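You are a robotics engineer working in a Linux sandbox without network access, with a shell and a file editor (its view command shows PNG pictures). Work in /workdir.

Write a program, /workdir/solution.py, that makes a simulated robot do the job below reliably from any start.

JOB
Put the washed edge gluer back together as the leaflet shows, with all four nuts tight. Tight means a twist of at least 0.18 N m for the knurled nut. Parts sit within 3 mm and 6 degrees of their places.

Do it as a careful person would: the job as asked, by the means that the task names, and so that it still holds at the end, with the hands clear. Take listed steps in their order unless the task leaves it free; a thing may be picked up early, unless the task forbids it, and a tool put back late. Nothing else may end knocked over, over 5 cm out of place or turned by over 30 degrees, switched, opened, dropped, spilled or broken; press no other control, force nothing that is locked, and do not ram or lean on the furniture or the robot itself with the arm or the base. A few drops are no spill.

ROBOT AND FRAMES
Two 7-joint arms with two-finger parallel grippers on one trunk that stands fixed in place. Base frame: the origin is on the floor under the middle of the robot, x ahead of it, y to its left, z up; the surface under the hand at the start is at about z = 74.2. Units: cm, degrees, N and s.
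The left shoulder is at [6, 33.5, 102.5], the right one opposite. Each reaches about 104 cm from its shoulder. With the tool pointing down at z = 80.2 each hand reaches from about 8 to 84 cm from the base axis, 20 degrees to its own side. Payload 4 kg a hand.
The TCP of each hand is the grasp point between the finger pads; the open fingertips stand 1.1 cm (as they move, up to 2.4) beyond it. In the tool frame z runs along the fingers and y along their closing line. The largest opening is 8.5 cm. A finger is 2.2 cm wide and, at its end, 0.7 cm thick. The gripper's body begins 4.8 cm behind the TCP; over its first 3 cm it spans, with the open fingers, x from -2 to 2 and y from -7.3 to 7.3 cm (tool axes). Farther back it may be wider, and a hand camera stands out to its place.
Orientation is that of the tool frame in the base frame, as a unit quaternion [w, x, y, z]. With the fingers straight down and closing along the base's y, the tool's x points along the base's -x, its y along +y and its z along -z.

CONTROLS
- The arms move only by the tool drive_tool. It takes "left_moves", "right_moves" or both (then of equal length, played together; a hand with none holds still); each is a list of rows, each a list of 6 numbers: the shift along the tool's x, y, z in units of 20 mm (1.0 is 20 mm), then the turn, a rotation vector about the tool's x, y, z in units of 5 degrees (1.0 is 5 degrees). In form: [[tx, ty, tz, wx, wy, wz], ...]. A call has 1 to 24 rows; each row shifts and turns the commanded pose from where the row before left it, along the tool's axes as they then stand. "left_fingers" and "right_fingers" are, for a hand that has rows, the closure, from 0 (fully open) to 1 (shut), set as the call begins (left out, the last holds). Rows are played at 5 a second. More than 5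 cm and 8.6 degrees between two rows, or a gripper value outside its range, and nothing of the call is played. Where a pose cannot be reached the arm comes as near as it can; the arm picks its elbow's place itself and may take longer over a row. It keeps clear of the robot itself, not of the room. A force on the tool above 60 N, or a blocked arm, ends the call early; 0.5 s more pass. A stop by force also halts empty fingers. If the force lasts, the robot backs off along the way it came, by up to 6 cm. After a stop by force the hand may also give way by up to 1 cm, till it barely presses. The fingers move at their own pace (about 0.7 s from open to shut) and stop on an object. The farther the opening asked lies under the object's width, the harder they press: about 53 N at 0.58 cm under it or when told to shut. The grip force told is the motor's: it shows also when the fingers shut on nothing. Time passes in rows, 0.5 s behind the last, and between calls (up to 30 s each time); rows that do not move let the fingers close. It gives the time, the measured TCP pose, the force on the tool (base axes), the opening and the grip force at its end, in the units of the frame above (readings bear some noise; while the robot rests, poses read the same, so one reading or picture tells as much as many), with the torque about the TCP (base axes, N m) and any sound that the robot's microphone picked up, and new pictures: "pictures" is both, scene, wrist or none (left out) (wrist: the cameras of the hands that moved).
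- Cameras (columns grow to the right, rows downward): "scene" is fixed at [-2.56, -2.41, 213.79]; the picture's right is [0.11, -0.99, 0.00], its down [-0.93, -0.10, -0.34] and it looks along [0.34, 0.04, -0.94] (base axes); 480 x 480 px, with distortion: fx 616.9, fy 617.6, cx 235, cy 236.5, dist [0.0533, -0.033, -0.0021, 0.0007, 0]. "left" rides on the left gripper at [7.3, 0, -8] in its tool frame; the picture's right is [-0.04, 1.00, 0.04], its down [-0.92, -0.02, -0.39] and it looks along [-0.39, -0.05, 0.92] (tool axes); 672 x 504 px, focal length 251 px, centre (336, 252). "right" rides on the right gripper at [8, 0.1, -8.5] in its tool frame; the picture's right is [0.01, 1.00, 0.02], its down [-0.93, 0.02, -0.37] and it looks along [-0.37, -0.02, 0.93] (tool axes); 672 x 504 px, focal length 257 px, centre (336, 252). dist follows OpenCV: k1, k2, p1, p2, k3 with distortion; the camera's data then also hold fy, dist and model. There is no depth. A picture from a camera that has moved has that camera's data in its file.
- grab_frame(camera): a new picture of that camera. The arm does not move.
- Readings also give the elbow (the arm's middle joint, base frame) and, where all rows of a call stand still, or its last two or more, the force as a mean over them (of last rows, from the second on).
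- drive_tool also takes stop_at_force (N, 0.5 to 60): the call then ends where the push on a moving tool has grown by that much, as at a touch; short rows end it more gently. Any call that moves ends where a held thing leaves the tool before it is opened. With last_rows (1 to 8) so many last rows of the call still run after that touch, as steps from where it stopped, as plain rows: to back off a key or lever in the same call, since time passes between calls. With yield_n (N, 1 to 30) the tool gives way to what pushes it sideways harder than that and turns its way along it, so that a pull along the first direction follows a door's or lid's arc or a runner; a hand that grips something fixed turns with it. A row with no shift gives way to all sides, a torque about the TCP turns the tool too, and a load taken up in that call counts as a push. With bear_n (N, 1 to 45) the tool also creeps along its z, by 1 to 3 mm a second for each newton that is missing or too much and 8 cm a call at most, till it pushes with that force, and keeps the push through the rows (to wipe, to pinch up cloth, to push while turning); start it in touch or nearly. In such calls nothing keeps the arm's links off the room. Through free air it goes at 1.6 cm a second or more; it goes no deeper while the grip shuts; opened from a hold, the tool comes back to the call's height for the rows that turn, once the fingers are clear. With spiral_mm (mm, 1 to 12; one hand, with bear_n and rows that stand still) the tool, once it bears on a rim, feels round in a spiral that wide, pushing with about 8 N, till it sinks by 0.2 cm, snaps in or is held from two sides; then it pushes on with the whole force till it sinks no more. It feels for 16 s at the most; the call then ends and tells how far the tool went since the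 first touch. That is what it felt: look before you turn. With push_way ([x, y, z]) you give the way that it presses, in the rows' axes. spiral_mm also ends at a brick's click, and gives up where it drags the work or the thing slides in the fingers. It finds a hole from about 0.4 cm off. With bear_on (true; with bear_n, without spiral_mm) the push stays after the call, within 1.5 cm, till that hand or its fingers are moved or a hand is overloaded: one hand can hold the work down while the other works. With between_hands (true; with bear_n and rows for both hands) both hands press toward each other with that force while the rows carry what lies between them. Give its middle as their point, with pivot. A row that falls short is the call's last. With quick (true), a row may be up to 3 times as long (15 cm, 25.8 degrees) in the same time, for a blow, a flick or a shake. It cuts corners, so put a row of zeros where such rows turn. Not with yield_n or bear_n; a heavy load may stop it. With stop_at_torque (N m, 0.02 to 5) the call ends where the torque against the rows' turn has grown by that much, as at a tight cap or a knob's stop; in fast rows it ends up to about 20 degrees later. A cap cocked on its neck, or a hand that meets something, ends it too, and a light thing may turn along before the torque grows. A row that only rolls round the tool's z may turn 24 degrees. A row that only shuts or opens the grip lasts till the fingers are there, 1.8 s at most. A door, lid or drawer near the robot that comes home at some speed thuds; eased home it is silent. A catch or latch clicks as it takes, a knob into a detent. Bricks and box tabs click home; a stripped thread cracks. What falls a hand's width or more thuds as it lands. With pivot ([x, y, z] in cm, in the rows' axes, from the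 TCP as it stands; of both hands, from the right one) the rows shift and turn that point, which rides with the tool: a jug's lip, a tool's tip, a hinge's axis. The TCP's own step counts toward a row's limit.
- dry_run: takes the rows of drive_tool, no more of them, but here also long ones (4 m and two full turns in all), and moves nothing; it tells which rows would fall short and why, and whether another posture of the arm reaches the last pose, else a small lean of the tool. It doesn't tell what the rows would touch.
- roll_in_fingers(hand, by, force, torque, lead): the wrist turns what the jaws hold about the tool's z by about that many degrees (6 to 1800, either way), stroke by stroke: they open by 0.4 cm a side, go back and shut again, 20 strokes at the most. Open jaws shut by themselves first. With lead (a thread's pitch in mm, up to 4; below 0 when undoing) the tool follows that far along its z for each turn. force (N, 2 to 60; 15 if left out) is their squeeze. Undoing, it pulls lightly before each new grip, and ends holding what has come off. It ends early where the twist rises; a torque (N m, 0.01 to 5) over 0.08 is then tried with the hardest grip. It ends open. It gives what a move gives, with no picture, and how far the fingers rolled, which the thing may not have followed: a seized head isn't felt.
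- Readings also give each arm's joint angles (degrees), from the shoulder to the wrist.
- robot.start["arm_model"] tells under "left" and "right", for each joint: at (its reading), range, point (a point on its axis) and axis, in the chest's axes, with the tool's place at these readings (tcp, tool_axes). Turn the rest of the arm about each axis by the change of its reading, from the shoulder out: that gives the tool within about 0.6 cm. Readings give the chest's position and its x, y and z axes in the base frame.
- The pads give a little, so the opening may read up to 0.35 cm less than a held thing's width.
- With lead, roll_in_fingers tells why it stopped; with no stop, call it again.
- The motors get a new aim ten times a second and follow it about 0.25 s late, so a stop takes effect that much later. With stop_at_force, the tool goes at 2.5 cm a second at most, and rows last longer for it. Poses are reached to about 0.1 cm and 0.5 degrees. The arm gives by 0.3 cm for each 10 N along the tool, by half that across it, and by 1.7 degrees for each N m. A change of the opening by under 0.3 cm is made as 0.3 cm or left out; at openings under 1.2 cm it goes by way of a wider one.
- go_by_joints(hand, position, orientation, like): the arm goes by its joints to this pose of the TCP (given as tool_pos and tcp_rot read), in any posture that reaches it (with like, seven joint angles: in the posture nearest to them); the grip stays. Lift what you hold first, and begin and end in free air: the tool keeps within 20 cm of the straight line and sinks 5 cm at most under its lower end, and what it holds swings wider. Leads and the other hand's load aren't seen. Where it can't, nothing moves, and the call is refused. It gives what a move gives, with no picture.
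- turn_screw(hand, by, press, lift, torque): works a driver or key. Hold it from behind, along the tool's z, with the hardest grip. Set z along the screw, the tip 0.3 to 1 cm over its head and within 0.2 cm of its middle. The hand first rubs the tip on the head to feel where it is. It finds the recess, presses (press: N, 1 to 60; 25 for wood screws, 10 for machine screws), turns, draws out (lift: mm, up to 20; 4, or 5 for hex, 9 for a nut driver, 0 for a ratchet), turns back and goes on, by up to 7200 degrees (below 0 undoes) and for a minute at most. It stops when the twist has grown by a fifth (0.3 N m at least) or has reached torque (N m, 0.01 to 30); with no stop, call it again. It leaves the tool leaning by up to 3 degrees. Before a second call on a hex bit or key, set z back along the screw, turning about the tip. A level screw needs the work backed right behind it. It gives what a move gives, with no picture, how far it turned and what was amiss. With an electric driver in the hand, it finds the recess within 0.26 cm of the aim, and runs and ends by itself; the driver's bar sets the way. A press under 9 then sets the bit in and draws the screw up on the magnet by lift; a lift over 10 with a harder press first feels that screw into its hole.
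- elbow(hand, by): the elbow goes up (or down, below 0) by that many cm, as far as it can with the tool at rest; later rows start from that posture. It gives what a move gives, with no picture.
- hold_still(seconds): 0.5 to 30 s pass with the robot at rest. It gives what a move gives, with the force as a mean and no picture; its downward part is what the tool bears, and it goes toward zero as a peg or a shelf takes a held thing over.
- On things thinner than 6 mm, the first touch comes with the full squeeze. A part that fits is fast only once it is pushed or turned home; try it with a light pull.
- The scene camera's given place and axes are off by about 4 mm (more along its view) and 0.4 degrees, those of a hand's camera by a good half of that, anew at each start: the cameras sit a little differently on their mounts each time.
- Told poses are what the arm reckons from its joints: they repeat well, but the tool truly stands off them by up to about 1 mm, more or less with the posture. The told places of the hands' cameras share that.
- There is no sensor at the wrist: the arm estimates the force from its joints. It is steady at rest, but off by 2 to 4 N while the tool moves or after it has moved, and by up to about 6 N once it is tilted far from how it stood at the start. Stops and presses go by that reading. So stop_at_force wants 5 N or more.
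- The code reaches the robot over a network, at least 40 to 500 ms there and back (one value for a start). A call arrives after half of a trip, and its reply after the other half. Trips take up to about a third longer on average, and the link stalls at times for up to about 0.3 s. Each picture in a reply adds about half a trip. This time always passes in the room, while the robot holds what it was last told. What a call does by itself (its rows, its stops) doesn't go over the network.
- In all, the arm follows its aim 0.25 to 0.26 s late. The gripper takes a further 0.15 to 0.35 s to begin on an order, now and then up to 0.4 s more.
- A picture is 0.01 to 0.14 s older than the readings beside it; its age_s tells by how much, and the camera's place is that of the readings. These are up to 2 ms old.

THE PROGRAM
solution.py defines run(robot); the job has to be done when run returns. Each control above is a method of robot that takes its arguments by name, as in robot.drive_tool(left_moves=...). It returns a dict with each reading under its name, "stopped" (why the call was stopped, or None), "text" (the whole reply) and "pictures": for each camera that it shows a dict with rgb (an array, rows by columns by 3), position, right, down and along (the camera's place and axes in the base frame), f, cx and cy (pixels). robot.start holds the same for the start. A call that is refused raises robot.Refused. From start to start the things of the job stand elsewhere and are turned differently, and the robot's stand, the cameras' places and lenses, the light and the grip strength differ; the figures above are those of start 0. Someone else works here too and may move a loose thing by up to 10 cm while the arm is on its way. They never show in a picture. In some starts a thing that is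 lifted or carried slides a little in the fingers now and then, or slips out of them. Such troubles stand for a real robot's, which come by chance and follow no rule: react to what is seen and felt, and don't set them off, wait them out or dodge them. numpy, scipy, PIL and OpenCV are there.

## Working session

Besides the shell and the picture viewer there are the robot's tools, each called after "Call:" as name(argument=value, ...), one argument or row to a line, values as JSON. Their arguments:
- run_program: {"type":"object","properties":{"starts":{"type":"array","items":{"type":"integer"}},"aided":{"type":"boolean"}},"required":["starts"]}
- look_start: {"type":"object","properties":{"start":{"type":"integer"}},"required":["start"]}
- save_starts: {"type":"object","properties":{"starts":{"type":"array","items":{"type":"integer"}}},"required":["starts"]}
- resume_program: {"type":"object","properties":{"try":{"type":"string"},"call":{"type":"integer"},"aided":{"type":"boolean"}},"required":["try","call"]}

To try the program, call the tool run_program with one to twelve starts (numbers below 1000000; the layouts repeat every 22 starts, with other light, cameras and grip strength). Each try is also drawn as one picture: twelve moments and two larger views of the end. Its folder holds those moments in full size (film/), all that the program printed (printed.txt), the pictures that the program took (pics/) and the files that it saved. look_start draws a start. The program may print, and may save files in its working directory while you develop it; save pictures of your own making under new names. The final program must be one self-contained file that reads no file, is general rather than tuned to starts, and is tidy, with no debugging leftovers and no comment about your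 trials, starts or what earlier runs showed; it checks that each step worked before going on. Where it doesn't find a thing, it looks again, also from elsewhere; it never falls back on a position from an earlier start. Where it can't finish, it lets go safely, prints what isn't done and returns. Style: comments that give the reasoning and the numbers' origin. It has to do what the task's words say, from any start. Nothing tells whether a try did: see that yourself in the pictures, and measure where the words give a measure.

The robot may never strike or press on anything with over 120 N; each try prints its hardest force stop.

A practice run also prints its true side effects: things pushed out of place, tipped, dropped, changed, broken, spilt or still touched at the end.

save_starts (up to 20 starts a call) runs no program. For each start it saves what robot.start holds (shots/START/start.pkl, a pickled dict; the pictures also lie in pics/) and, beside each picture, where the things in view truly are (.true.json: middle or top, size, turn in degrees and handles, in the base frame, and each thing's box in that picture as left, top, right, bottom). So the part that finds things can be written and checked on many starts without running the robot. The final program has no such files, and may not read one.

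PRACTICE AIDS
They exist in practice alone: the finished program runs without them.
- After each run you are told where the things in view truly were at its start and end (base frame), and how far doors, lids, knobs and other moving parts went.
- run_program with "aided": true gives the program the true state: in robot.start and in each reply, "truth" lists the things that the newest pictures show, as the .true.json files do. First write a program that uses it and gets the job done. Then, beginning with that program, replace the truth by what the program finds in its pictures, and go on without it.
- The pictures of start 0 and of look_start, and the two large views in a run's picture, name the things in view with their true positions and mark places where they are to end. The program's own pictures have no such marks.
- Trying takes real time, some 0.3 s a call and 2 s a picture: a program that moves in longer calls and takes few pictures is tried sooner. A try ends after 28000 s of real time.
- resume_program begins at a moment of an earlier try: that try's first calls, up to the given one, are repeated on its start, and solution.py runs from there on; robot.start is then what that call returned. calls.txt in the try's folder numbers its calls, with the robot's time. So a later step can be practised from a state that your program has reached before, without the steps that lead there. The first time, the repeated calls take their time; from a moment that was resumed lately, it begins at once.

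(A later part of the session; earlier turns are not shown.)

```bash
cd /workdir && python final.py && cp solution.py solution_040.py && grep -n "open(\|pickle\|truth\|log(" solution.py; sed -n 1,420p solution.py
```

```text
undefined set() unused set() set()
written 1722 lines
531:        logs = np.log(cv2.GaussianBlur(self.rgb.astype(np.float32), (0, 0), 0.9) + 4)
"""Puts the edge gluer together in the leaflet's order and tightens its four nuts.

The hand cameras survey the bench. Colours give rough places, and models of the parts' edges give
exact poses. Each part is looked at again just before it is gripped, measured in the fingers
against the frame, lowered by feel, and checked in its seat. A part that was moved or has slipped
out is looked for anew and, if it has fallen over, stood upright first.
"""
import contextlib
import dataclasses
import functools
import itertools

import cv2
import numpy as np
from scipy import ndimage
from scipy.spatial.transform import Rotation

# ----------------------------------------------------------------------------------------------
# Poses: 4 x 4 matrices, lengths in cm, angles in degrees
# ----------------------------------------------------------------------------------------------
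X, Y, Z = np.eye(3)


def turn(vector):
    return Rotation.from_rotvec(vector, degrees=True).as_matrix()


def turn_vector(matrix):
    return Rotation.from_matrix(matrix).as_rotvec(degrees=True)


def pose(position=(0, 0, 0), rotation=np.eye(3)):
    matrix = np.eye(4)
    matrix[:3, :3], matrix[:3, 3] = rotation, position
    return matrix


def spun(vector):
    return pose(rotation=turn(vector))


def inverse(matrix):
    return pose(-matrix[:3, :3].T @ matrix[:3, 3], matrix[:3, :3].T)


def apply(matrix, points):
    return np.asarray(points, float) @ matrix[:3, :3].T + matrix[:3, 3]


def raised(matrix, height):
    return pose(height * Z) @ matrix


def backed(tool, distance):
    return tool @ pose(-distance * Z)


def unit(vectors):
    return vectors / np.maximum(np.linalg.norm(vectors, axis=-1, keepdims=True), 1e-9)


def wrap(angle):
    return (angle + 180) % 360 - 180


def heading(vector):
    return np.degrees(np.arctan2(vector[1], vector[0]))


def angle_between(a, b):
    return np.degrees(np.arccos(np.clip(unit(a) @ unit(b), -1, 1)))


def turn_between(a, b):
    return unit(np.cross(a, b)) * angle_between(a, b)


def between(start, goal, count):
    """Poses at even steps along the straight way; the last one is the goal."""
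    step = inverse(start) @ goal
    return [start @ pose(share * step[:3, 3], turn(share * turn_vector(step[:3, :3])))
            for share in np.arange(1, count + 1) / count]


def gap(a, b):
    """Distance and angle between two poses."""
    return np.linalg.norm(a[:3, 3] - b[:3, 3]), np.linalg.norm(turn_vector(a[:3, :3].T @ b[:3, :3]))


# ----------------------------------------------------------------------------------------------
# Shapes. The gluer's measures were triangulated from hand-camera pictures and are given for a
# base plate of 17 x 21 cm; all parts share one scale factor, which is measured on the frame.
# ----------------------------------------------------------------------------------------------
class Shape:
    """A thing as boxes and rods, which hide and collide, and as points along its sharp edges."""

    def __init__(self, scale=1.0, step=0.16):
        self.scale, self.step = scale, step
        self.boxes, self.rods, self.paints = [], [], []
        self.points, self.tangents = np.zeros((0, 3)), np.zeros((0, 3))

    def _add(self, points, tangents):
        self.points = np.vstack([self.points, points * self.scale])
        self.tangents = np.vstack([self.tangents, np.broadcast_to(tangents, points.shape)])

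    def _along(self, length, least=1):
        count = max(least, int(length / self.step))
        return (np.arange(count)[:, None] + 0.5) / count

    def line(self, start, end):
        way = np.subtract(end, start, dtype=float)
        self._add(start + way * self._along(np.linalg.norm(way)), unit(way))
        return self

    def ring(self, axis, centre, radius, arc=(0, 360)):
        start, end = np.radians(arc)
        angle = start + (end - start) * self._along((end - start) * radius, 16)
        u, v = np.eye(3)[(axis + 1) % 3], np.eye(3)[(axis + 2) % 3]
        self._add(centre + radius * (np.cos(angle) * u + np.sin(angle) * v), np.cos(angle) * v - np.sin(angle) * u)
        return self

    def box(self, xs, ys, zs, edges=True):
        spans = np.sort([xs, ys, zs]).astype(float)
        self.boxes.append(spans.T * self.scale)
        for axis in range(3 * edges):
            for a, b in itertools.product(spans[(axis + 1) % 3], spans[(axis + 2) % 3]):
                self.line(*(np.roll([end, a, b], axis) for end in spans[axis]))
        return self

    def rod(self, axis, centre, radius, span, rims=(0, 1)):
        self.rods.append((axis, np.multiply(centre, self.scale), radius * self.scale, np.multiply(span, self.scale)))
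        for end in rims:
            self.ring(axis, centre + np.eye(3)[axis] * span[end], radius)
        return self

    def groove(self, xs, z, arc, radius=0.56):
        """A half-round seat for a roller's shaft, across a face at height z."""
        x, y, height = (self.points / self.scale).T
        keep = (x < min(xs) - 0.01) | (x > max(xs) + 0.01) | (np.hypot(y, height - z) > radius)
        self.points, self.tangents = self.points[keep], self.tangents[keep]
        for x, y in zip(xs, (-radius, radius)):
            self.ring(0, (x, 0, z), radius, arc).line((xs[0], y, z), (xs[1], y, z))
        return self

    def paint(self, colour, xs, ys, zs):
        """Marks a block inside the thing whose picture must have this colour."""
        self.paints.append((colour, np.transpose([xs, ys, zs]) * self.scale))
        return self

    def outline(self, eye):
        """The edge points that can be seen from eye, with their directions."""
        points, tangents = [self.points], [self.tangents]
        for axis, centre, radius, span in self.rods:
            way = np.eye(3)[axis]
            out = (eye - centre) * (1 - way)
            cosine = min(radius / max(np.linalg.norm(out), 1e-6), 1.0)
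            along = span[0] + (span[1] - span[0]) * self._along(span[1] - span[0])
            for side in (-1, 1):
                limb = cosine * unit(out) + side * np.sqrt(1 - cosine ** 2) * np.cross(way, unit(out))
                points.append(centre + radius * limb + along * way)
                tangents.append(np.broadcast_to(way, points[-1].shape))
        points, tangents = np.vstack(points), np.vstack(tangents)
        seen = ~self.hides(points, eye, -0.02)
        return points[seen], tangents[seen]

    def hides(self, points, eye, margin):
        """Which points have the shape, grown by margin, between them and eye."""
        ray = eye - points
        ray[np.abs(ray) < 1e-9] = 1e-9
        hidden = np.zeros(len(points), bool)
        for low, high in self.boxes:
            a, b = (low - margin - points) / ray, (high + margin - points) / ray
            hidden |= np.minimum(a, b).max(1).clip(0) < np.maximum(a, b).min(1).clip(None, 1)
        for axis, centre, radius, span in self.rods:
            start, way = np.delete(points - centre, axis, 1), np.delete(ray, axis, 1)
            square, half = (way ** 2).sum(1), (start * way).sum(1)
            root = np.sqrt((half ** 2 - square * ((start ** 2).sum(1) - (radius + margin) ** 2)).clip(0))
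            ends = (span + [-margin, margin] - points[:, [axis]]) / ray[:, [axis]]
            hidden |= (np.maximum((-half - root) / square, ends.min(1)).clip(0)
                       < np.minimum((root - half) / square, ends.max(1)).clip(None, 1))
        return hidden

    def distance(self, points):
        """About how far each point lies outside the shape; below 0 inside."""
        found = [np.maximum(low - points, points - high).max(1) for low, high in self.boxes]
        for axis, centre, radius, span in self.rods:
            across = np.linalg.norm(np.delete(points - centre, axis, 1), axis=1) - radius
            found.append(np.max([across, span[0] - points[:, axis], points[:, axis] - span[1]], axis=0))
        return np.min(found, axis=0)


def both(half):
    return -half, half


def lattice(low, high, step):
    axes = [np.linspace(a, b, int(np.ceil((b - a) / step)) + 1) for a, b in zip(low, high)]
    return np.stack(np.meshgrid(*axes, indexing="ij"), -1).reshape(-1, len(axes))


def finger_tip(width):
    """How far the fingertips stand beyond the TCP: they swing on 5.75 cm links, from 1.1 cm when open."""
    return np.sqrt(5.75 ** 2 - (width / 2 - 0.55) ** 2) - 3.3


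@functools.lru_cache(None)
def gripper_shape(width, with_camera=False):
    shape, half, tip = Shape(step=0.35), width / 2, finger_tip(width)
    for side in (-1, 1):
        # Pad, finger, knuckle and links as (half breadth, inner y, outer y, z from, z to).
        for x, inner, outer, low, high in ((1.1, half, half + 0.72, tip - 3.75, tip),
                                           (0.8, half, half + 1.35, tip - 4.2, tip - 0.55),
                                           (1.4, half, half + 3.1, tip - 6.0, tip - 4.1),
                                           (2.0, 0.5, half + 3.7, -7.0, tip - 6.0)):
            shape.box(both(x), (side * inner, side * outer), (low, high))
    shape.box(both(2.0), both(max(6.4, half + 3)), (-9.5, -6.0))
    if with_camera:
        shape.box((-5.3, 4.6), both(4.6), (-20, -8.2)).box((4.6, 10.2), both(2.0), (-20, -6.8))
        shape.rod(2, 0 * Z, 7.5, (-38, -22))
    return shape


def pads_shape(width):
    """The edges of the open finger pads that the hand's own camera sees."""
    shape = Shape(step=0.1)
    for side in (-1, 1):
        inner, outer = side * (width / 2 + 0.01), side * (width / 2 + 0.74)
        shape.line((1.02, outer, -2.4), (1.02, outer, 0.7)).line((-1.08, inner, -2), (-1.08, inner, 0.7))
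        shape.line((-0.7, inner, 1.1), (0.7, inner, 1.1))
        shape.line((1.02, inner + side * 0.2, -2.57), (1.02, outer - side * 0.1, -2.57))
    return shape


# The frame's axes: x along the rollers toward the handwheel, y from the feed table to the
# delivery table, z up from the bench.
PLATE_TOP, CHEEK_TOP, PEDESTAL_TOP, POCKET_FLOOR, STUD_TOP = 1.33, 5.05, 6.31, 4.54, 10.86
STUD_X, STUD_Y, PIN_X, PIN_YS, WIPER_Y = 6.3, 2.6, -1.9, (6.31, 8.81), 3.35
FEED_PIN_TOP, DELIVERY_PIN_TOP = 8.38, 7.11
OVER_ALL = STUD_TOP + 2.5
THREAD_PITCH = 1.25  # mm


@functools.lru_cache(2)
def frame_shape(scale):
    shape = Shape(scale, 0.25).box(both(8.5), both(10.5), (0, PLATE_TOP))
    for side, pin_top in ((-1, FEED_PIN_TOP), (1, DELIVERY_PIN_TOP)):
        cheek, pocket = (side * 5.52, side * 7.08), (side * 4.23, side * 5.0)
        shape.box(cheek, both(3.48), (PLATE_TOP, CHEEK_TOP)).groove(cheek, CHEEK_TOP, (180, 360))
        for end in (-1, 1):
            stud = np.array([side * STUD_X, end * STUD_Y, 0])
            shape.rod(2, stud, 0.28, (CHEEK_TOP, STUD_TOP - 0.15), rims=[0])
            shape.ring(2, stud + STUD_TOP * Z, 0.2).ring(2, stud + 9.82 * Z, 0.29)
            shape.box((side * 2.31, side * 3.3), (end * 2.97, end * 3.5), (PLATE_TOP, 1.9))
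        shape.box((side * 3.87, side * 4.42), both(1.2), (PLATE_TOP, 1.9))
        # The wiper's pocket: a post, the two prongs of its fork and an end stop.
        shape.box(pocket, (2.3, 4.4), (PLATE_TOP, POCKET_FLOOR), edges=False)
        shape.box(pocket, (2.3, 2.57), (PLATE_TOP, 5.46)).box(pocket, (4.13, 4.4), (PLATE_TOP, 5.46))
        shape.box((side * 5.11, side * 5.43), (3.65, 4.4), (PLATE_TOP, 5.46))
        shape.box((side * 1.94, -side * 2.44), (side * 5.57, side * 9.57), (PLATE_TOP, PEDESTAL_TOP))
        for y in PIN_YS:
            pin = np.array([PIN_X, side * y, 0])
            shape.rod(2, pin, 0.22, (PEDESTAL_TOP, pin_top - 0.1), rims=[0]).ring(2, pin + pin_top * Z, 0.12)
    return shape.paint("green", both(8.5), both(10.5), (1, PLATE_TOP))


def cradle_shape(scale):
    """The wooden rest on which, or in which, the rollers may lie."""
    shape = Shape(scale, 0.25).box(both(6.2), both(5.2), (-1.76, -1.26))
    for side in (-1, 1):
        shape.box(both(6.2), (side * 3.92, side * 4.72), (-1.26, 1.76))
    return shape.paint("wood", both(6.2), both(4.9), both(1.5))


def drilled_bar(scale, size, holes, radius, colour):
    half = np.divide(size, 2)
    shape = Shape(scale).box(*map(both, half)).paint(colour, *map(both, half))
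    for (x, y), z in itertools.product(holes, both(half[2])):
        shape.ring(2, (x, y, z), radius)
    return shape


def pan_shape(scale):
    shape = Shape(scale).box(both(3.6), both(2.7), (-1.5, -1.3), edges=False)
    for side in (-1, 1):
        shape.box((side * 3.5, side * 3.8), both(2.7), (-1.5, 1.43), edges=False)
        shape.box(both(3.6), (side * 2.6, side * 2.9), (-1.5, 1.43), edges=False)
        # Only the straight stretches of rim and foot: the corners are round.
        for x, y, z in ((3.81, 2.91, 1.43), (3.5, 2.6, 1.43), (3.8, 2.9, -1.37)):
            shape.line((side * x, -2.4, z), (side * x, 2.4, z)).line((-3.3, side * y, z), (3.3, side * y, z))
    return shape.paint("grey", both(3.75), both(2.85), both(1.5))


def roller_shape(scale, radius, colour):
    centre = np.zeros(3)
    shape = Shape(scale).rod(0, centre, radius, both(2.96)).rod(0, centre, 0.45, both(7.5))
    for side in (-1, 1):
        shape.rod(0, centre, 0.7, np.sort([side * 5.12, side * 5.28]))
    return shape.paint(colour, both(2.8), both(0.95 * radius), both(0.3 * radius))


# ----------------------------------------------------------------------------------------------
# The parts, in the leaflet's order
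# ----------------------------------------------------------------------------------------------
@dataclasses.dataclass(eq=False)
class Kind:
    """One sort of part. Its origin is its body's middle; seated, its axes are the frame's."""

    name: str
    shape: Shape
    size: np.ndarray  # of the body that the fingers take
    seats: np.ndarray  # where the origin belongs, one row for each part of this sort
    grips: list  # (axis that the fingers close along, point for the fingertips) that fit at the seat
    entry: float  # how far above its seat the part first meets the gluer
    same: list  # the turns that leave it as it was
    round_axis: int = None  # any turn about this axis leaves it as it was, too

    @property
    def rolls(self):
        return self.round_axis == 0

    @property
    def screws(self):
        return self.round_axis == 2

    def free(self, spread):
        """The spread of a fit in the part's own axes, without the turn that cannot be seen."""
        return [0 if index - 3 == self.round_axis else value for index, value in enumerate(spread)]

    def contains(self, where, point):
        return (np.abs(apply(inverse(where), point)) < self.size / 2 + 0.3).all()

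    def symmetries(self):
        spins = [0 * Z] if self.round_axis is None else np.outer(range(0, 360, 15), np.eye(3)[self.round_axis])
        return np.array([same @ spun(spin) for same in self.same for spin in spins])

    def ways(self, where):
        """All poses in which the part takes up the same space as in this one."""
        return where @ self.symmetries

    def look_alikes(self):
        """The turns that leave its outline nearly as it was."""
        turns = Rotation.create_group("O").as_rotvec(degrees=True)
        return [vector for vector in turns if np.abs(np.abs(turn(vector)) @ self.size - self.size).max() < 0.7]

    @property
    def hover(self):
        """How far above its seat the part is well clear of the whole gluer."""
        return OVER_ALL * self.shape.scale - self.seats[0, 2] + self.size[2] / 2

    def rests(self):
        """Its poses on a surface at height 0: upright, then on each other face that makes a difference."""
        rests, faces = [], []
        for vector in [0 * X] if self.rolls else [0 * X, 180 * X, 90 * X, -90 * X, 90 * Y, -90 * Y]:
            up = turn(vector)[2]
            if not any(np.allclose(up, face, atol=0.01) for face in faces):
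                rests.append(pose(np.abs(up) @ self.size / 2 * Z, turn(vector)))
                faces += [way[2, :3] for way in self.ways(rests[-1])]
        return rests

    def holds(self, leans):
        """(tool pose in the part's axes, width) for each grip, camera side and lean."""
        holds = []
        for (axis, point), side, lean in itertools.product(self.grips, (0, 180), leans):
            # The 2.2 cm wide fingertip's lower corner stays at the grip's depth.
            tip = tool_down(point + 1.1 * abs(np.sin(np.radians(lean))) * Z, side + 90 * (1 - axis), lean)
            holds.append((tip @ pose(-finger_tip(self.size[axis]) * Z), self.size[axis]))
        return holds

    def all_round_holds(self):
        """The same from all sides, for a part that is only to be moved or turned over."""
        holds = []
        for axis, angle, side in itertools.product(np.flatnonzero(self.size < WIDEST), range(0, 360, 18), (1, -1)):
            closing = side * np.eye(3)[axis]
            along = (turn(angle * closing) @ np.roll(closing, 1)).round(9)
            across = np.cross(closing, along)
            # The fingertip goes up to 1 cm past the middle, but its corners stay 1.5 mm short of the far faces.
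            # From a nut's collar side they have to overhang, or the round rim is squeezed out.
            room = self.size / 2 - 0.15 + 0.45 * (X + Y) * (self.screws and along[2] > 0)
            tip = np.sign(along) * np.minimum(room - 1.1 * np.abs(across), np.abs(along))
            spare = (self.size / 2 - 1.2) @ (np.abs(across) == 1)
            for shift in (0, -spare, spare) if spare > 1 else [0]:
                # The wiper's lip has to be either well between the pads or well clear of them.
                for back in (0, 0.5):
                    tips = pose(tip + shift * across - back * along, np.c_[across, closing, along])
                    (low, high), widest = self.span(tips, -0.15), self.span(tips, 0.25)
                    if np.allclose((low, high), widest, atol=0.1):
                        holds.append((tips @ pose((0, (low + high) / 2, -finger_tip(high - low))), high - low))
        return holds

    def span(self, tips, margin):
        """Where along their closing line the pads, grown by margin, meet the part; tips is the pose of their ends."""
        x, y, z = apply(inverse(tips), self.shape.points).T
        met = [*y[(np.abs(x) < 1.1 + margin) & (z < margin)], *both(np.abs(tips[:3, 1]) @ self.size / 2)]
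        return min(met), max(met)

    def turns_from_upright(self, rest):
        """How many quarter turns about the fingers' closing line it takes to stand the part upright."""
        up = np.abs(rest[2, :3]).argmax()
        if self.rolls or up == 2:
            return 0 if self.rolls or rest[2, 2] > 0 else 2
        return 1 if self.size[1 - up] < WIDEST else 2


@dataclasses.dataclass(eq=False)
class Part:
    kind: Kind
    pose: np.ndarray = None  # in the base frame, while it lies loose and its place is known
    seat: np.ndarray = None  # in the frame's axes, once it is fitted
    last_seen: np.ndarray = None  # the pose to look at first for a part that is lost

    def lose(self, last_seen):
        self.pose, self.last_seen = None, last_seen


def make_kinds(scale):
    def kind(name, shape, size, seats, grips, entry, same=(), round_axis=None):
        return Kind(name, shape, np.multiply(size, scale), np.multiply(seats, scale),
                    [(axis, np.multiply(point, scale)) for axis, point in grips], entry * scale,
                    [np.eye(4)] + [spun(180 * axis) for axis in same], round_axis)
```

Call:
run_program(
  starts=[88,89,90,91,92,93,94,95,96,97],
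  aided=false,
)

```text
start 88: the program ran to its end; ended at 1891 s after 462 calls; force stops 0; side effects: none; picture: runs/040_start88/film.png
truly, at the start (base frame, cm): gluer frame middle [44.3, 2.7, 79.5], turned -94.0 degrees; glue pan middle [28.1, 6.7, 75.7], turned 82.0 degrees; glue roller middle [61.6, 32.1, 76.5], turned 92.0 degrees; pressure roller middle [36.9, 40.6, 75.6], turned 22.0 degrees; bearing block middle [53.2, -20.8, 76.0], turned -126.0 degrees; bearing cap middle [61.5, -4.8, 74.9], turned -31.0 degrees; bearing block middle [50.7, -15.7, 76.0], turned 92.0 degrees; bearing cap middle [60.0, -16.2, 74.9], turned -178.0 degrees; glue wiper middle [50.3, 14.0, 75.0], turned 165.0 degrees; feed table middle [45.8, -34.7, 74.6], turned -178.0 degrees; delivery table middle [33.1, -21.8, 74.6], turned 120.0 degrees; side guide middle [38.0, -11.8, 75.1], turned 94.0 degrees; knurled nut middle [54.8, -27.1, 74.8], turned 93.0 degrees; knurled nut middle [25.8, -9.5, 74.8], turned 59.0 degrees; knurled nut middle [28.6, 34.0, 74.8], turned -7.0 degrees; knurled nut middle [44.8, -22.7, 74.8], turned -150.0 degrees
truly, at the end (base frame, cm): gluer frame middle [44.2, 2.6, 79.5], turned -95.0 degrees; glue pan middle [44.2, 2.5, 77.0], turned 85.0 degrees; glue roller middle [44.2, 1.9, 79.1], turned -95.0 degrees; pressure roller middle [44.2, 2.6, 82.7], turned 85.0 degrees; bearing block middle [43.8, -3.4, 80.9], turned 85.0 degrees; bearing cap middle [43.7, -3.5, 83.4], turned 85.0 degrees; bearing block middle [44.8, 8.7, 80.9], turned 85.0 degrees; bearing cap middle [44.8, 8.6, 83.4], turned 85.0 degrees; glue wiper middle [47.2, 2.4, 79.4], turned -95.0 degrees; feed table middle [38.3, 3.1, 80.8], turned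 -94.0 degrees; delivery table middle [50.6, 2.1, 80.8], turned -94.0 degrees; side guide middle [37.1, 5.0, 82.1], turned 85.0 degrees; knurled nut middle [46.2, -3.7, 84.6], turned 148.0 degrees; knurled nut middle [47.2, 8.4, 84.6], turned 40.0 degrees; knurled nut middle [42.2, 8.9, 84.6], turned 175.0 degrees; knurled nut middle [41.2, -3.3, 84.6], turned 15.0 degrees
Trouble: the glue roller did not come up
The gluer is put together and its four nuts are tight.

start 89: the program ran to its end; ended at 1862 s after 408 calls; force stops 0; side effects: none; picture: runs/040_start89/film.png
truly, at the start (base frame, cm): gluer frame middle [49.8, 0.0, 79.0], turned -77.0 degrees; glue pan middle [32.4, 20.5, 75.2], turned 119.0 degrees; glue roller middle [33.3, 0.1, 76.6], turned 91.0 degrees; pressure roller middle [65.1, 26.0, 75.1], turned -4.0 degrees; bearing block middle [43.7, -26.1, 75.5], turned -169.0 degrees; bearing cap middle [53.0, -38.3, 74.4], turned -146.0 degrees; bearing block middle [66.1, 1.8, 75.5], turned 115.0 degrees; bearing cap middle [51.4, -27.8, 74.4], turned 167.0 degrees; glue wiper middle [40.7, 14.9, 74.5], turned 80.0 degrees; feed table middle [33.7, -30.5, 74.1], turned 32.0 degrees; delivery table middle [32.0, 2.7, 74.1], turned 94.0 degrees; side guide middle [42.0, 27.1, 74.6], turned 72.0 degrees; knurled nut middle [62.9, 9.2, 74.3], turned -61.0 degrees; knurled nut middle [37.2, -12.9, 74.3], turned 88.0 degrees; knurled nut middle [62.3, -10.4, 74.3], turned 8.0 degrees; knurled nut middle [60.3, -25.2, 74.3], turned -65.0 degrees
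truly, at the end (base frame, cm): gluer frame middle [49.7, 0.0, 79.0], turned -77.0 degrees; glue pan middle [49.7, 0.0, 76.5], turned 103.0 degrees; glue roller middle [49.9, -0.7, 78.6], turned -77.0 degrees; pressure roller middle [49.8, 0.0, 82.1], turned -77.0 degrees; bearing block middle [51.1, -5.9, 80.4], turned 103.0 degrees; bearing cap middle [48.4, 5.9, 82.8], turned 103.0 degrees; bearing block middle [48.3, 5.9, 80.4], turned -77.0 degrees; bearing cap middle [51.1, -5.9, 82.8], turned -77.0 degrees; glue wiper middle [52.6, 0.7, 78.9], turned -77.0 degrees; feed table middle [44.0, -1.4, 80.3], turned -76.0 degrees; delivery table middle [55.8, 1.4, 80.3], turned -77.0 degrees; side guide middle [42.3, 0.1, 81.5], turned -76.0 degrees; knurled nut middle [50.7, 6.5, 84.1], turned -144.0 degrees; knurled nut middle [48.7, -6.5, 84.1], turned 176.0 degrees; knurled nut middle [45.9, 5.3, 84.1], turned 26.0 degrees; knurled nut middle [53.5, -5.3, 84.1], turned -24.0 degrees
truly, parts that move: small blank side panel turns from 180 (shut) to 0 (open) degrees: -0 at the start, -0 to -0 on the way, -0 at the end
The gluer is put together and its four nuts are tight.

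start 90: the program ran to its end; ended at 1596 s after 397 calls; force stops 0; side effects: none; picture: runs/040_start90/film.png
truly, at the start (base frame, cm): gluer frame middle [46.3, -1.1, 79.6], turned -79.0 degrees; glue pan middle [34.6, 13.2, 75.8], turned 67.0 degrees; glue roller middle [46.2, 24.9, 77.5], turned -97.0 degrees; pressure roller middle [28.7, 33.3, 75.7], turned 153.0 degrees; bearing block middle [61.6, 5.2, 76.1], turned 175.0 degrees; bearing cap middle [57.6, -12.5, 75.0], turned 113.0 degrees; bearing block middle [54.0, -20.6, 76.1], turned 162.0 degrees; bearing cap middle [61.8, -33.9, 75.0], turned 69.0 degrees; glue wiper middle [27.6, 24.2, 75.1], turned -39.0 degrees; feed table middle [30.3, -16.0, 74.7], turned 31.0 degrees; delivery table middle [30.8, -35.2, 74.7], turned -133.0 degrees; side guide middle [59.5, -23.6, 75.2], turned -144.0 degrees; knurled nut middle [64.1, -1.1, 74.9], turned 71.0 degrees; knurled nut middle [30.0, 7.1, 74.9], turned 107.0 degrees; knurled nut middle [43.8, -17.1, 74.9], turned -82.0 degrees; knurled nut middle [38.6, 29.6, 74.9], turned -66.0 degrees
truly, at the end (base frame, cm): gluer frame middle [46.3, -1.1, 79.6], turned -79.0 degrees; glue pan middle [46.3, -1.2, 77.1], turned 101.0 degrees; glue roller middle [46.4, -1.9, 79.2], turned -79.0 degrees; pressure roller middle [46.3, -1.1, 82.8], turned 101.0 degrees; bearing block middle [45.2, 4.9, 81.0], turned -79.0 degrees; bearing cap middle [45.2, 4.8, 83.5], turned -79.0 degrees; bearing block middle [47.4, -7.1, 81.0], turned -80.0 degrees; bearing cap middle [47.4, -7.1, 83.5], turned -79.0 degrees; glue wiper middle [49.2, -0.6, 79.6], turned -79.0 degrees; feed table middle [40.4, -2.3, 80.9], turned -79.0 degrees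; delivery table middle [52.5, 0.0, 80.9], turned -79.0 degrees; side guide middle [38.8, -0.7, 82.2], turned -79.0 degrees; knurled nut middle [49.9, -6.7, 84.8], turned 79.0 degrees; knurled nut middle [47.6, 5.3, 84.8], turned -87.0 degrees; knurled nut middle [42.7, 4.4, 84.8], turned 1.0 degrees; knurled nut middle [44.9, -7.6, 84.8], turned -70.0 degrees
The gluer is put together and its four nuts are tight.

start 91: the program ran to its end; ended at 1678 s after 432 calls; force stops 0; side effects: none; picture: runs/040_start91/film.png
truly, at the start (base frame, cm): gluer frame middle [57.4, 2.1, 79.6], turned -99.0 degrees; glue pan middle [41.3, 24.4, 75.9], turned -84.0 degrees; glue roller middle [50.5, 36.9, 76.7], turned -72.0 degrees; pressure roller middle [68.0, 18.8, 76.2], turned 136.0 degrees; bearing block middle [38.6, -11.4, 76.2], turned -40.0 degrees; bearing cap middle [62.6, 32.3, 75.2], turned -163.0 degrees; bearing block middle [48.1, -32.6, 76.2], turned 153.0 degrees; bearing cap middle [39.8, -2.4, 75.2], turned 11.0 degrees; glue wiper middle [42.7, -25.0, 75.3], turned -105.0 degrees; feed table middle [39.3, 11.9, 74.9], turned 170.0 degrees; delivery table middle [52.8, -22.5, 74.9], turned 66.0 degrees; side guide middle [56.1, -33.2, 75.4], turned 47.0 degrees; knurled nut middle [77.1, 7.3, 75.1], turned 60.0 degrees; knurled nut middle [67.3, -22.6, 75.1], turned -145.0 degrees; knurled nut middle [66.8, -30.3, 75.1], turned -119.0 degrees; knurled nut middle [46.3, -17.6, 75.1], turned -42.0 degrees
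truly, at the end (base frame, cm): gluer frame middle [57.4, 2.1, 79.6], turned -99.0 degrees; glue pan middle [57.4, 2.1, 77.2], turned -100.0 degrees; glue roller middle [57.3, 1.5, 79.3], turned -99.0 degrees; pressure roller middle [57.4, 2.1, 82.7], turned -99.0 degrees; bearing block middle [56.5, -3.7, 81.0], turned -99.0 degrees; bearing cap middle [56.4, -3.7, 83.4], turned 81.0 degrees; bearing block middle [58.3, 8.0, 81.0], turned -99.0 degrees; bearing cap middle [58.3, 7.9, 83.4], turned -99.0 degrees; glue wiper middle [60.2, 1.7, 79.6], turned -99.0 degrees; feed table middle [51.6, 3.1, 80.9], turned -100.0 degrees; delivery table middle [63.4, 1.1, 80.9], turned -100.0 degrees; side guide middle [50.7, 5.0, 82.1], turned 81.0 degrees; knurled nut middle [60.7, 7.6, 84.6], turned -80.0 degrees; knurled nut middle [55.9, 8.4, 84.6], turned 166.0 degrees; knurled nut middle [54.0, -3.3, 84.6], turned 21.0 degrees; knurled nut middle [58.8, -4.1, 84.6], turned -133.0 degrees
truly, parts that move: small blank side panel turns from 180 (shut) to 0 (open) degrees: -0 at the start, -0 to -0 on the way, -0 at the end
The gluer is put together and its four nuts are tight.

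start 92: the program ran to its end; ended at 1632 s after 397 calls; force stops 0; side effects: none; picture: runs/040_start92/film.png
truly, at the start (base frame, cm): gluer frame middle [51.7, -1.9, 79.2], turned -86.0 degrees; glue pan middle [35.9, 13.8, 75.4], turned -152.0 degrees; glue roller middle [49.6, 20.2, 77.1], turned -95.0 degrees; pressure roller middle [64.7, 23.0, 75.3], turned 57.0 degrees; bearing block middle [69.5, -10.7, 75.7], turned 44.0 degrees; bearing cap middle [50.8, -19.8, 74.6], turned 33.0 degrees; bearing block middle [79.0, -32.3, 75.7], turned -1.0 degrees; bearing cap middle [70.7, -42.3, 74.6], turned 53.0 degrees; glue wiper middle [39.8, 26.0, 74.7], turned 92.0 degrees; feed table middle [34.4, -1.4, 74.3], turned -11.0 degrees; delivery table middle [37.8, -21.1, 74.3], turned 159.0 degrees; side guide middle [43.6, -26.5, 74.8], turned -170.0 degrees; knurled nut middle [58.1, -22.8, 74.5], turned 129.0 degrees; knurled nut middle [47.3, -38.6, 74.5], turned 75.0 degrees; knurled nut middle [43.4, 36.2, 74.5], turned 95.0 degrees; knurled nut middle [52.5, -33.1, 74.5], turned 100.0 degrees
truly, at the end (base frame, cm): gluer frame middle [51.7, -2.0, 79.2], turned -86.0 degrees; glue pan middle [51.7, -2.0, 76.8], turned 94.0 degrees; glue roller middle [51.7, -2.7, 78.8], turned -86.0 degrees; pressure roller middle [51.7, -2.0, 82.4], turned -86.0 degrees; bearing block middle [52.1, -8.1, 80.7], turned 94.0 degrees; bearing cap middle [52.1, -8.0, 83.1], turned 94.0 degrees; bearing block middle [51.3, 4.2, 80.7], turned -86.0 degrees; bearing cap middle [51.3, 4.2, 83.1], turned -86.0 degrees; glue wiper middle [54.6, -1.7, 79.2], turned -86.0 degrees; feed table middle [45.7, -2.3, 80.5], turned -86.0 degrees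; delivery table middle [58.0, -1.5, 80.5], turned -86.0 degrees; side guide middle [44.2, -0.6, 81.8], turned 94.0 degrees; knurled nut middle [54.6, -7.9, 84.4], turned 131.0 degrees; knurled nut middle [49.6, -8.2, 84.4], turned 151.0 degrees; knurled nut middle [48.7, 4.0, 84.4], turned -150.0 degrees; knurled nut middle [53.8, 4.3, 84.4], turned 99.0 degrees
The gluer is put together and its four nuts are tight.

start 93: the program ran to its end; ended at 1737 s after 434 calls; force stops 0; side effects: none; picture: runs/040_start93/film.png
truly, at the start (base frame, cm): gluer frame middle [56.9, 3.4, 79.3], turned -83.0 degrees; glue pan middle [38.4, -5.9, 75.7], turned 83.0 degrees; glue roller middle [40.2, 43.5, 76.4], turned -170.0 degrees; pressure roller middle [69.0, 32.0, 75.6], turned 87.0 degrees; bearing block middle [70.7, -11.8, 76.0], turned 6.0 degrees; bearing cap middle [69.1, -28.3, 74.9], turned 44.0 degrees; bearing block middle [70.1, -18.4, 76.0], turned 96.0 degrees; bearing cap middle [61.4, 37.1, 74.9], turned -108.0 degrees; glue wiper middle [38.5, 20.1, 75.0], turned 176.0 degrees; feed table middle [64.2, -37.2, 74.6], turned -146.0 degrees; delivery table middle [59.6, -11.2, 74.6], turned 98.0 degrees; side guide middle [48.6, -28.7, 75.1], turned 70.0 degrees; knurled nut middle [36.2, 13.1, 74.8], turned 120.0 degrees; knurled nut middle [53.7, 15.4, 74.8], turned 121.0 degrees; knurled nut middle [36.5, 5.5, 74.8], turned -27.0 degrees; knurled nut middle [42.5, -18.9, 74.8], turned -100.0 degrees
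truly, at the end (base frame, cm): gluer frame middle [56.9, 3.4, 79.3], turned -83.0 degrees; glue pan middle [56.9, 3.4, 77.0], turned 98.0 degrees; glue roller middle [57.0, 2.7, 79.0], turned -83.0 degrees; pressure roller middle [56.9, 3.4, 82.4], turned -83.0 degrees; bearing block middle [56.2, 9.2, 80.7], turned -83.0 degrees; bearing cap middle [57.6, -2.4, 83.1], turned 96.0 degrees; bearing block middle [57.6, -2.5, 80.7], turned -83.0 degrees; bearing cap middle [56.1, 9.3, 83.1], turned -83.0 degrees; glue wiper middle [59.8, 3.7, 79.3], turned -83.0 degrees; feed table middle [51.1, 2.7, 80.6], turned -83.0 degrees; delivery table middle [63.0, 4.2, 80.6], turned -83.0 degrees; side guide middle [49.7, 4.4, 81.8], turned -83.0 degrees; knurled nut middle [53.8, 8.9, 84.3], turned -95.0 degrees; knurled nut middle [60.0, -2.2, 84.3], turned 172.0 degrees; knurled nut middle [58.6, 9.5, 84.3], turned -122.0 degrees; knurled nut middle [55.2, -2.8, 84.3], turned 19.0 degrees
truly, parts that move: small blank side panel turns from 180 (shut) to 0 (open) degrees: -0 at the start, -0 to -0 on the way, -0 at the end
The gluer is put together and its four nuts are tight.

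start 94: the program ran to its end; ended at 1826 s after 403 calls; force stops 0; side effects: none; picture: runs/040_start94/film.png
truly, at the start (base frame, cm): gluer frame middle [58.1, -8.7, 79.3], turned -110.0 degrees; glue pan middle [38.7, 18.3, 75.4], turned -168.0 degrees; glue roller middle [49.9, 12.3, 76.2], turned 113.0 degrees; pressure roller middle [64.8, 20.3, 77.2], turned 95.0 degrees; bearing block middle [61.0, -26.7, 75.8], turned 18.0 degrees; bearing cap middle [48.0, -37.4, 74.7], turned 138.0 degrees; bearing block middle [48.5, -22.5, 75.8], turned -30.0 degrees; bearing cap middle [66.2, -37.9, 74.7], turned -80.0 degrees; glue wiper middle [51.9, 35.2, 74.8], turned -36.0 degrees; feed table middle [41.1, -17.8, 74.4], turned -80.0 degrees; delivery table middle [37.2, -36.2, 74.4], turned -155.0 degrees; side guide middle [32.8, -23.3, 74.9], turned 24.0 degrees; knurled nut middle [40.3, 2.4, 74.6], turned -1.0 degrees; knurled nut middle [38.0, 5.7, 74.6], turned -7.0 degrees; knurled nut middle [33.3, -5.6, 74.6], turned -90.0 degrees; knurled nut middle [38.1, -28.1, 74.6], turned 137.0 degrees
truly, at the end (base frame, cm): gluer frame middle [58.1, -8.7, 79.3], turned -110.0 degrees; glue pan middle [58.1, -8.7, 76.8], turned -110.0 degrees; glue roller middle [57.8, -9.4, 78.9], turned -110.0 degrees; pressure roller middle [58.1, -8.8, 82.5], turned 70.0 degrees; bearing block middle [56.0, -14.4, 80.7], turned -110.0 degrees; bearing cap middle [56.0, -14.5, 83.2], turned -110.0 degrees; bearing block middle [60.2, -3.0, 80.7], turned 70.0 degrees; bearing cap middle [60.2, -3.0, 83.2], turned 69.0 degrees; glue wiper middle [60.9, -9.8, 79.2], turned -110.0 degrees; feed table middle [52.5, -6.6, 80.6], turned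 -110.0 degrees; delivery table middle [64.1, -11.0, 80.6], turned -111.0 degrees; side guide middle [51.9, -4.4, 81.8], turned -110.0 degrees; knurled nut middle [58.3, -15.3, 84.4], turned 60.0 degrees; knurled nut middle [53.6, -13.6, 84.4], turned 136.0 degrees; knurled nut middle [62.6, -3.9, 84.4], turned 135.0 degrees; knurled nut middle [57.9, -2.1, 84.4], turned 134.0 degrees
The gluer is put together and its four nuts are tight.

start 95: the program ran to its end; ended at 1969 s after 529 calls; force stops 0; side effects: none; picture: runs/040_start95/film.png
truly, at the start (base frame, cm): gluer frame middle [59.6, 3.4, 78.3], turned 15.0 degrees; glue pan middle [47.4, 18.2, 74.6], turned 175.0 degrees; glue roller middle [74.5, 38.9, 75.4], turned -177.0 degrees; pressure roller middle [71.1, 25.3, 74.4], turned -71.0 degrees; bearing block middle [57.2, -34.2, 74.9], turned 52.0 degrees; bearing cap middle [64.6, -18.0, 73.8], turned 53.0 degrees; bearing block middle [67.4, -28.6, 74.9], turned -60.0 degrees; bearing cap middle [57.3, 18.2, 73.8], turned 118.0 degrees; glue wiper middle [49.8, -27.7, 73.9], turned -118.0 degrees; feed table middle [42.5, -18.2, 73.5], turned 14.0 degrees; delivery table middle [42.8, 7.9, 73.5], turned -96.0 degrees; side guide middle [51.2, -12.9, 74.0], turned 50.0 degrees; knurled nut middle [77.9, -17.7, 73.7], turned 25.0 degrees; knurled nut middle [54.9, -26.0, 73.7], turned -5.0 degrees; knurled nut middle [49.0, 30.9, 73.7], turned -28.0 degrees; knurled nut middle [73.8, -11.1, 73.7], turned -151.0 degrees
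truly, at the end (base frame, cm): gluer frame middle [59.6, 3.4, 78.3], turned 15.0 degrees; glue pan middle [59.7, 3.4, 75.9], turned 14.0 degrees; glue roller middle [60.3, 3.6, 78.0], turned 15.0 degrees; pressure roller middle [59.6, 3.3, 81.5], turned 15.0 degrees; bearing block middle [53.8, 1.9, 79.8], turned 15.0 degrees; bearing cap middle [53.8, 1.8, 82.2], turned 15.0 degrees; bearing block middle [65.5, 4.9, 79.8], turned 15.0 degrees; bearing cap middle [65.4, 4.9, 82.2], turned 15.0 degrees; glue wiper middle [58.9, 6.3, 78.3], turned 15.0 degrees; feed table middle [61.2, -2.3, 79.7], turned 15.0 degrees; delivery table middle [58.0, 9.5, 79.7], turned 15.0 degrees; side guide middle [59.7, -4.1, 80.9], turned 15.0 degrees; knurled nut middle [64.9, 7.4, 83.5], turned 62.0 degrees; knurled nut middle [66.1, 2.5, 83.5], turned -41.0 degrees; knurled nut middle [53.1, 4.3, 83.5], turned 79.0 degrees; knurled nut middle [54.4, -0.6, 83.5], turned 24.0 degrees
Trouble: the fingers missed the glue wiper
The gluer is put together and its four nuts are tight.

start 96: the program ran to its end; ended at 1936 s after 449 calls; force stops 0; side effects: none; picture: runs/040_start96/film.png
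truly, at the start (base frame, cm): gluer frame middle [58.6, 3.3, 78.8], turned -69.0 degrees; glue pan middle [41.6, 1.2, 75.2], turned 37.0 degrees; glue roller middle [48.7, 21.5, 76.0], turned 111.0 degrees; pressure roller middle [72.6, 25.0, 75.1], turned 91.0 degrees; bearing block middle [65.5, -15.2, 75.5], turned -147.0 degrees; bearing cap middle [37.6, 23.1, 74.4], turned -122.0 degrees; bearing block middle [73.8, -4.1, 75.5], turned 97.0 degrees; bearing cap middle [55.7, -31.1, 74.4], turned -170.0 degrees; glue wiper middle [56.1, -14.3, 74.5], turned -172.0 degrees; feed table middle [43.8, -14.8, 74.2], turned 44.0 degrees; delivery table middle [71.5, -27.5, 74.2], turned 26.0 degrees; side guide middle [74.8, 4.2, 74.6], turned 55.0 degrees; knurled nut middle [52.9, -22.4, 74.4], turned 38.0 degrees; knurled nut middle [40.4, 13.7, 74.4], turned -27.0 degrees; knurled nut middle [39.5, -6.4, 74.4], turned 63.0 degrees; knurled nut middle [41.6, -23.9, 74.4], turned 2.0 degrees
truly, at the end (base frame, cm): gluer frame middle [58.6, 3.3, 78.8], turned -69.0 degrees; glue pan middle [58.6, 3.2, 76.5], turned 111.0 degrees; glue roller middle [58.9, 2.5, 78.5], turned -69.0 degrees; pressure roller middle [58.6, 3.2, 81.9], turned -69.0 degrees; bearing block middle [60.7, -2.2, 80.2], turned -69.0 degrees; bearing cap middle [56.5, 8.7, 82.6], turned 111.0 degrees; bearing block middle [56.5, 8.8, 80.2], turned 111.0 degrees; bearing cap middle [60.7, -2.2, 82.6], turned -69.0 degrees; glue wiper middle [61.2, 4.3, 78.8], turned -69.0 degrees; feed table middle [53.3, 1.2, 80.1], turned -69.0 degrees; delivery table middle [64.2, 5.4, 80.1], turned -69.0 degrees; side guide middle [51.4, 2.3, 81.3], turned 111.0 degrees; knurled nut middle [62.9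, -1.3, 83.8], turned 68.0 degrees; knurled nut middle [58.7, 9.6, 83.8], turned 91.0 degrees; knurled nut middle [54.2, 7.8, 83.8], turned -170.0 degrees; knurled nut middle [58.4, -3.1, 83.8], turned 40.0 degrees
Trouble: stopped in row 4 (right hand): the held thing left the tool; the commanded pose is now the measured one
The gluer is put together and its four nuts are tight.

start 97: the program ran to its end; ended at 1680 s after 401 calls; force stops 0; side effects: none; picture: runs/040_start97/film.png
truly, at the start (base frame, cm): gluer frame middle [59.7, -3.0, 78.4], turned 118.0 degrees; glue pan middle [45.7, 26.1, 74.6], turned -97.0 degrees; glue roller middle [58.1, 22.7, 75.8], turned -173.0 degrees; pressure roller middle [68.5, 19.8, 74.5], turned -72.0 degrees; bearing block middle [41.5, -13.7, 74.9], turned -63.0 degrees; bearing cap middle [35.3, 13.5, 73.8], turned 137.0 degrees; bearing block middle [66.3, -23.9, 74.9], turned -31.0 degrees; bearing cap middle [49.5, -33.3, 73.8], turned -170.0 degrees; glue wiper middle [42.1, -40.5, 73.9], turned -121.0 degrees; feed table middle [36.2, -1.2, 73.6], turned -170.0 degrees; delivery table middle [42.5, -23.7, 73.6], turned -100.0 degrees; side guide middle [52.2, -21.6, 74.0], turned -124.0 degrees; knurled nut middle [74.9, -15.5, 73.7], turned 11.0 degrees; knurled nut middle [39.1, -8.8, 73.7], turned -32.0 degrees; knurled nut middle [34.6, 22.6, 73.7], turned -126.0 degrees; knurled nut middle [33.9, -10.0, 73.7], turned 92.0 degrees
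truly, at the end (base frame, cm): gluer frame middle [59.7, -3.0, 78.4], turned 118.0 degrees; glue pan middle [59.6, -3.0, 75.9], turned -63.0 degrees; glue roller middle [59.3, -2.4, 78.0], turned 118.0 degrees; pressure roller middle [59.7, -3.0, 81.5], turned -63.0 degrees; bearing block middle [56.8, 2.3, 79.8], turned -62.0 degrees; bearing cap middle [56.9, 2.3, 82.2], turned -63.0 degrees; bearing block middle [62.5, -8.4, 79.8], turned -62.0 degrees; bearing cap middle [62.4, -8.4, 82.2], turned -63.0 degrees; glue wiper middle [57.0, -4.4, 78.3], turned 118.0 degrees; feed table middle [64.9, -0.3, 79.7], turned 118.0 degrees; delivery table middle [54.2, -6.0, 79.7], turned 118.0 degrees; side guide middle [66.9, -1.3, 80.9], turned -62.0 degrees; knurled nut middle [64.7, -7.2, 83.5], turned 103.0 degrees; knurled nut middle [54.6, 1.1, 83.5], turned -136.0 degrees; knurled nut middle [59.0, 3.4, 83.5], turned 83.0 degrees; knurled nut middle [60.3, -9.5, 83.5], turned -9.0 degrees
The gluer is put together and its four nuts are tight.
```

```bash
cd /workdir && cmp solution.py solution_040.py && echo same && ls runs/040_start88 runs/040_start88/film && cat fin.py && sed -n 420,475p solution.py
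```

```text
same
runs/040_start88:
calls.txt
film
film.png
pics
printed.txt
solution.py

runs/040_start88/film:
00_0s.png
01_43s.png
02_91s.png
03_166s.png
04_244s.png
05_370s.png
06_524s.png
07_730s.png
08_1093s.png
09_1346s.png
10_1637s.png
11_1891s.png
"""fin.py RUNPREFIX : true offsets of the parts from their seats at the end of aided runs"""
from lib import *
for name in sorted(glob.glob('runs/%s*'%sys.argv[1])):
    meta=[]
    with open(name+'/views.pkl','rb') as f:
        while 1:
            try: meta.append(pickle.load(f))
            except EOFError: break
    st=pickle.load(open(name+'/end.pkl','rb'))[1]; kinds={k.name:k for k in make_kinds(st['scale'])}
    tr={(t['name'],tuple(np.round(t['centre'],1))):t for m in meta[-2:] for t in m['truth'] or []}.values()
    fr=[t for t in tr if t['name']=='gluer frame']
    if not fr: print(name,'no frame'); continue
    fr=fr[0]; F=pose((*fr['centre'][:2],fr['foot_top_z'][0]),turn(fr['yaw']*Z)); out=[]
    for t in tr:
        if t['name'] in kinds:
            k=kinds[t['name']]; c=apply(inverse(F),t['centre'])-np.array({'glue roller':(.75,0,0),'glue wiper':(0,-.295,0)}.get(k.name,(0,0,0)))*st['scale']
            d=min(c-k.seats,key=np.linalg.norm); yaw=(t['yaw']-fr['yaw']+90)%180-90 if len(k.symmetries)>1 else wrap(t['yaw']-fr['yaw'])
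            tilt=0 if k.rolls else min(t['tilt'],180-t['tilt']) if len(k.same)>2 else t['tilt']
            if np.linalg.norm(d)>.11 or tilt>1.5 or not k.screws and abs(yaw)>2: out.append('%s %s y%.0f t%.0f'%(k.name,d.round(2),0 if k.screws else yaw,tilt) if np.linalg.norm(d)<5 else '-')
    print(name[5:],len([t for t in tr if t['name'] in kinds]),'; '.join(out))
                    [np.eye(4)] + [spun(180 * axis) for axis in same], round_axis)

    block, cap, nut, guide = (1.6, 7, 3.67), (1.6, 7, 1.4), (2.6, 2.6, 1.2), (1.4, 4.8, 1.8)
    feed, delivery, wiper = (5.6, 7.6, 0.8), (5.6, 8.4, 0.8), (10, 0.96, 1.6)
    block_top = CHEEK_TOP + block[2]
    cap_top = block_top + cap[2]
    stud_holes, pins = [(0, y) for y in both(STUD_Y)], np.mean(PIN_YS)
    drum_ends = 0, (0, 0, 0.65)  # just above the shaft; for a roller that lies against a wall
    centre, above, below = np.zeros(3), (180, 360), (0, 180)

    glue_roller = roller_shape(scale, 2.2, "grey").rod(0, centre, 0.88, (7.5, 8.1)).rod(0, centre, 2.54, (8.1, 8.94))
    glue_roller.paint("dark", (8.1, 9.0), both(2.3), both(1.0))
    wiper_shape = drilled_bar(scale, wiper, [], 0, "blue").box(both(3.0), (-1.07, -0.48), (-0.8, -0.6))
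    block_shape = drilled_bar(scale, block, stud_holes, 0.34, "bronze")
    block_shape.groove(both(0.8), block[2] / 2, above).groove(both(0.8), -block[2] / 2, below)
    # Black looks half a pixel thinner than it is.
    cap_shape = drilled_bar(scale, np.subtract(cap, 0.04), stud_holes, 0.34, "dark").groove(both(0.78), -0.68, below)
    nut_shape = Shape(scale, 0.1).rod(2, centre, 1.26, (-0.35, 0.54)).rod(2, centre, 0.8, (-0.58, -0.35))
    nut_shape.ring(2, 0.55 * Z, 0.36).ring(2, -0.59 * Z, 0.36).paint("brass", both(1.1), both(1.1), both(0.6))

    return [
        kind("glue pan", pan_shape(scale), (7.6, 5.8, 3), [(0, 0, PLATE_TOP + 1.5)],
             [(1, (x, 0, -0.3)) for x in (0, -1.6, 1.6)], 0.7, [Z]),
        # The fingertips end 0.55 cm under the drum's axis, just short of the pan's rim.
        kind("glue roller", glue_roller, (6, 4.4, 4.4), [(0, 0, CHEEK_TOP)],
             [(1, (x, 0, -0.55)) for x in (0.7, 2.0, -0.8)] + [drum_ends], 1.5, round_axis=0),
        # Its lip lies against the drum, which leaves room for a finger only beyond the drum's ends.
        kind("glue wiper", wiper_shape, wiper, [(0, WIPER_Y, POCKET_FLOOR + 0.8)],
             [(1, (x, 0, 0.2)) for x in both(4.1)], 1.2),
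        # Taken by its sides, the fingertips have to stay above the handwheel, 1.1 cm under the block's top.
        kind("bearing block", block_shape, block, [(x, 0, CHEEK_TOP + block[2] / 2) for x in both(STUD_X)],
             [(1, (0, 0, -0.45)), (0, (0, 0, 0.85))], STUD_TOP - CHEEK_TOP, [X, Y, Z]),
        kind("pressure roller", roller_shape(scale, 1.38, "red"), (6, 2.8, 2.8), [(0, 0, block_top)],
             [(1, (x, 0, -0.85)) for x in (0, -1.8, 1.8)] + [drum_ends], 0.9, [Z], round_axis=0),
        # Taken by its sides, the fingers have to pass beside the shaft that the cap covers.
        kind("bearing cap", cap_shape, cap, [(x, 0, block_top + cap[2] / 2) for x in both(STUD_X)],
             [(1, (0, 0, -0.48)), *((0, (0, y, -0.48)) for y in both(2.1))], STUD_TOP - block_top, [Z]),
        kind("knurled nut", nut_shape, nut, [(x, y, cap_top + 0.6) for x in both(STUD_X) for y in both(STUD_Y)],
             [(1, (0, 0, -0.38))], STUD_TOP - cap_top, round_axis=2),
        # The tables are taken outward of their middles, away from the nuts.
        kind("delivery table", drilled_bar(scale, delivery, [(PIN_X, y - 6.61) for y in PIN_YS], 0.27, "yellow"),
             delivery, [(0, 6.61, PEDESTAL_TOP + 0.4)], [(0, (0, y, -0.24)) for y in (0.5, 2.5)], 1.0),
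        kind("feed table", drilled_bar(scale, feed, [(PIN_X, 6.2 - y) for y in PIN_YS], 0.27, "grey"),
             feed, [(0, -6.2, PEDESTAL_TOP + 0.4)], [(0, (0, y, -0.24)) for y in (-0.8, -2.5)],
             FEED_PIN_TOP - PEDESTAL_TOP),
        kind("side guide", drilled_bar(scale, guide, [(0, y - pins) for y in PIN_YS], 0.27, "orange"),
             guide, [(PIN_X, -pins, PEDESTAL_TOP + 1.7)], [(axis, (0, 0, -0.6)) for axis in (1, 0)],
             FEED_PIN_TOP - PEDESTAL_TOP - 0.8, [X, Y, Z]),
    ]


# ----------------------------------------------------------------------------------------------
# Seeing: colours tell about where a part is, its edges tell exactly where
# ----------------------------------------------------------------------------------------------
# Colours are told relative to the bench's green, which takes out the light's and the camera's
# cast: red and blue are log ratios against green, light is the log of the brightness.
```

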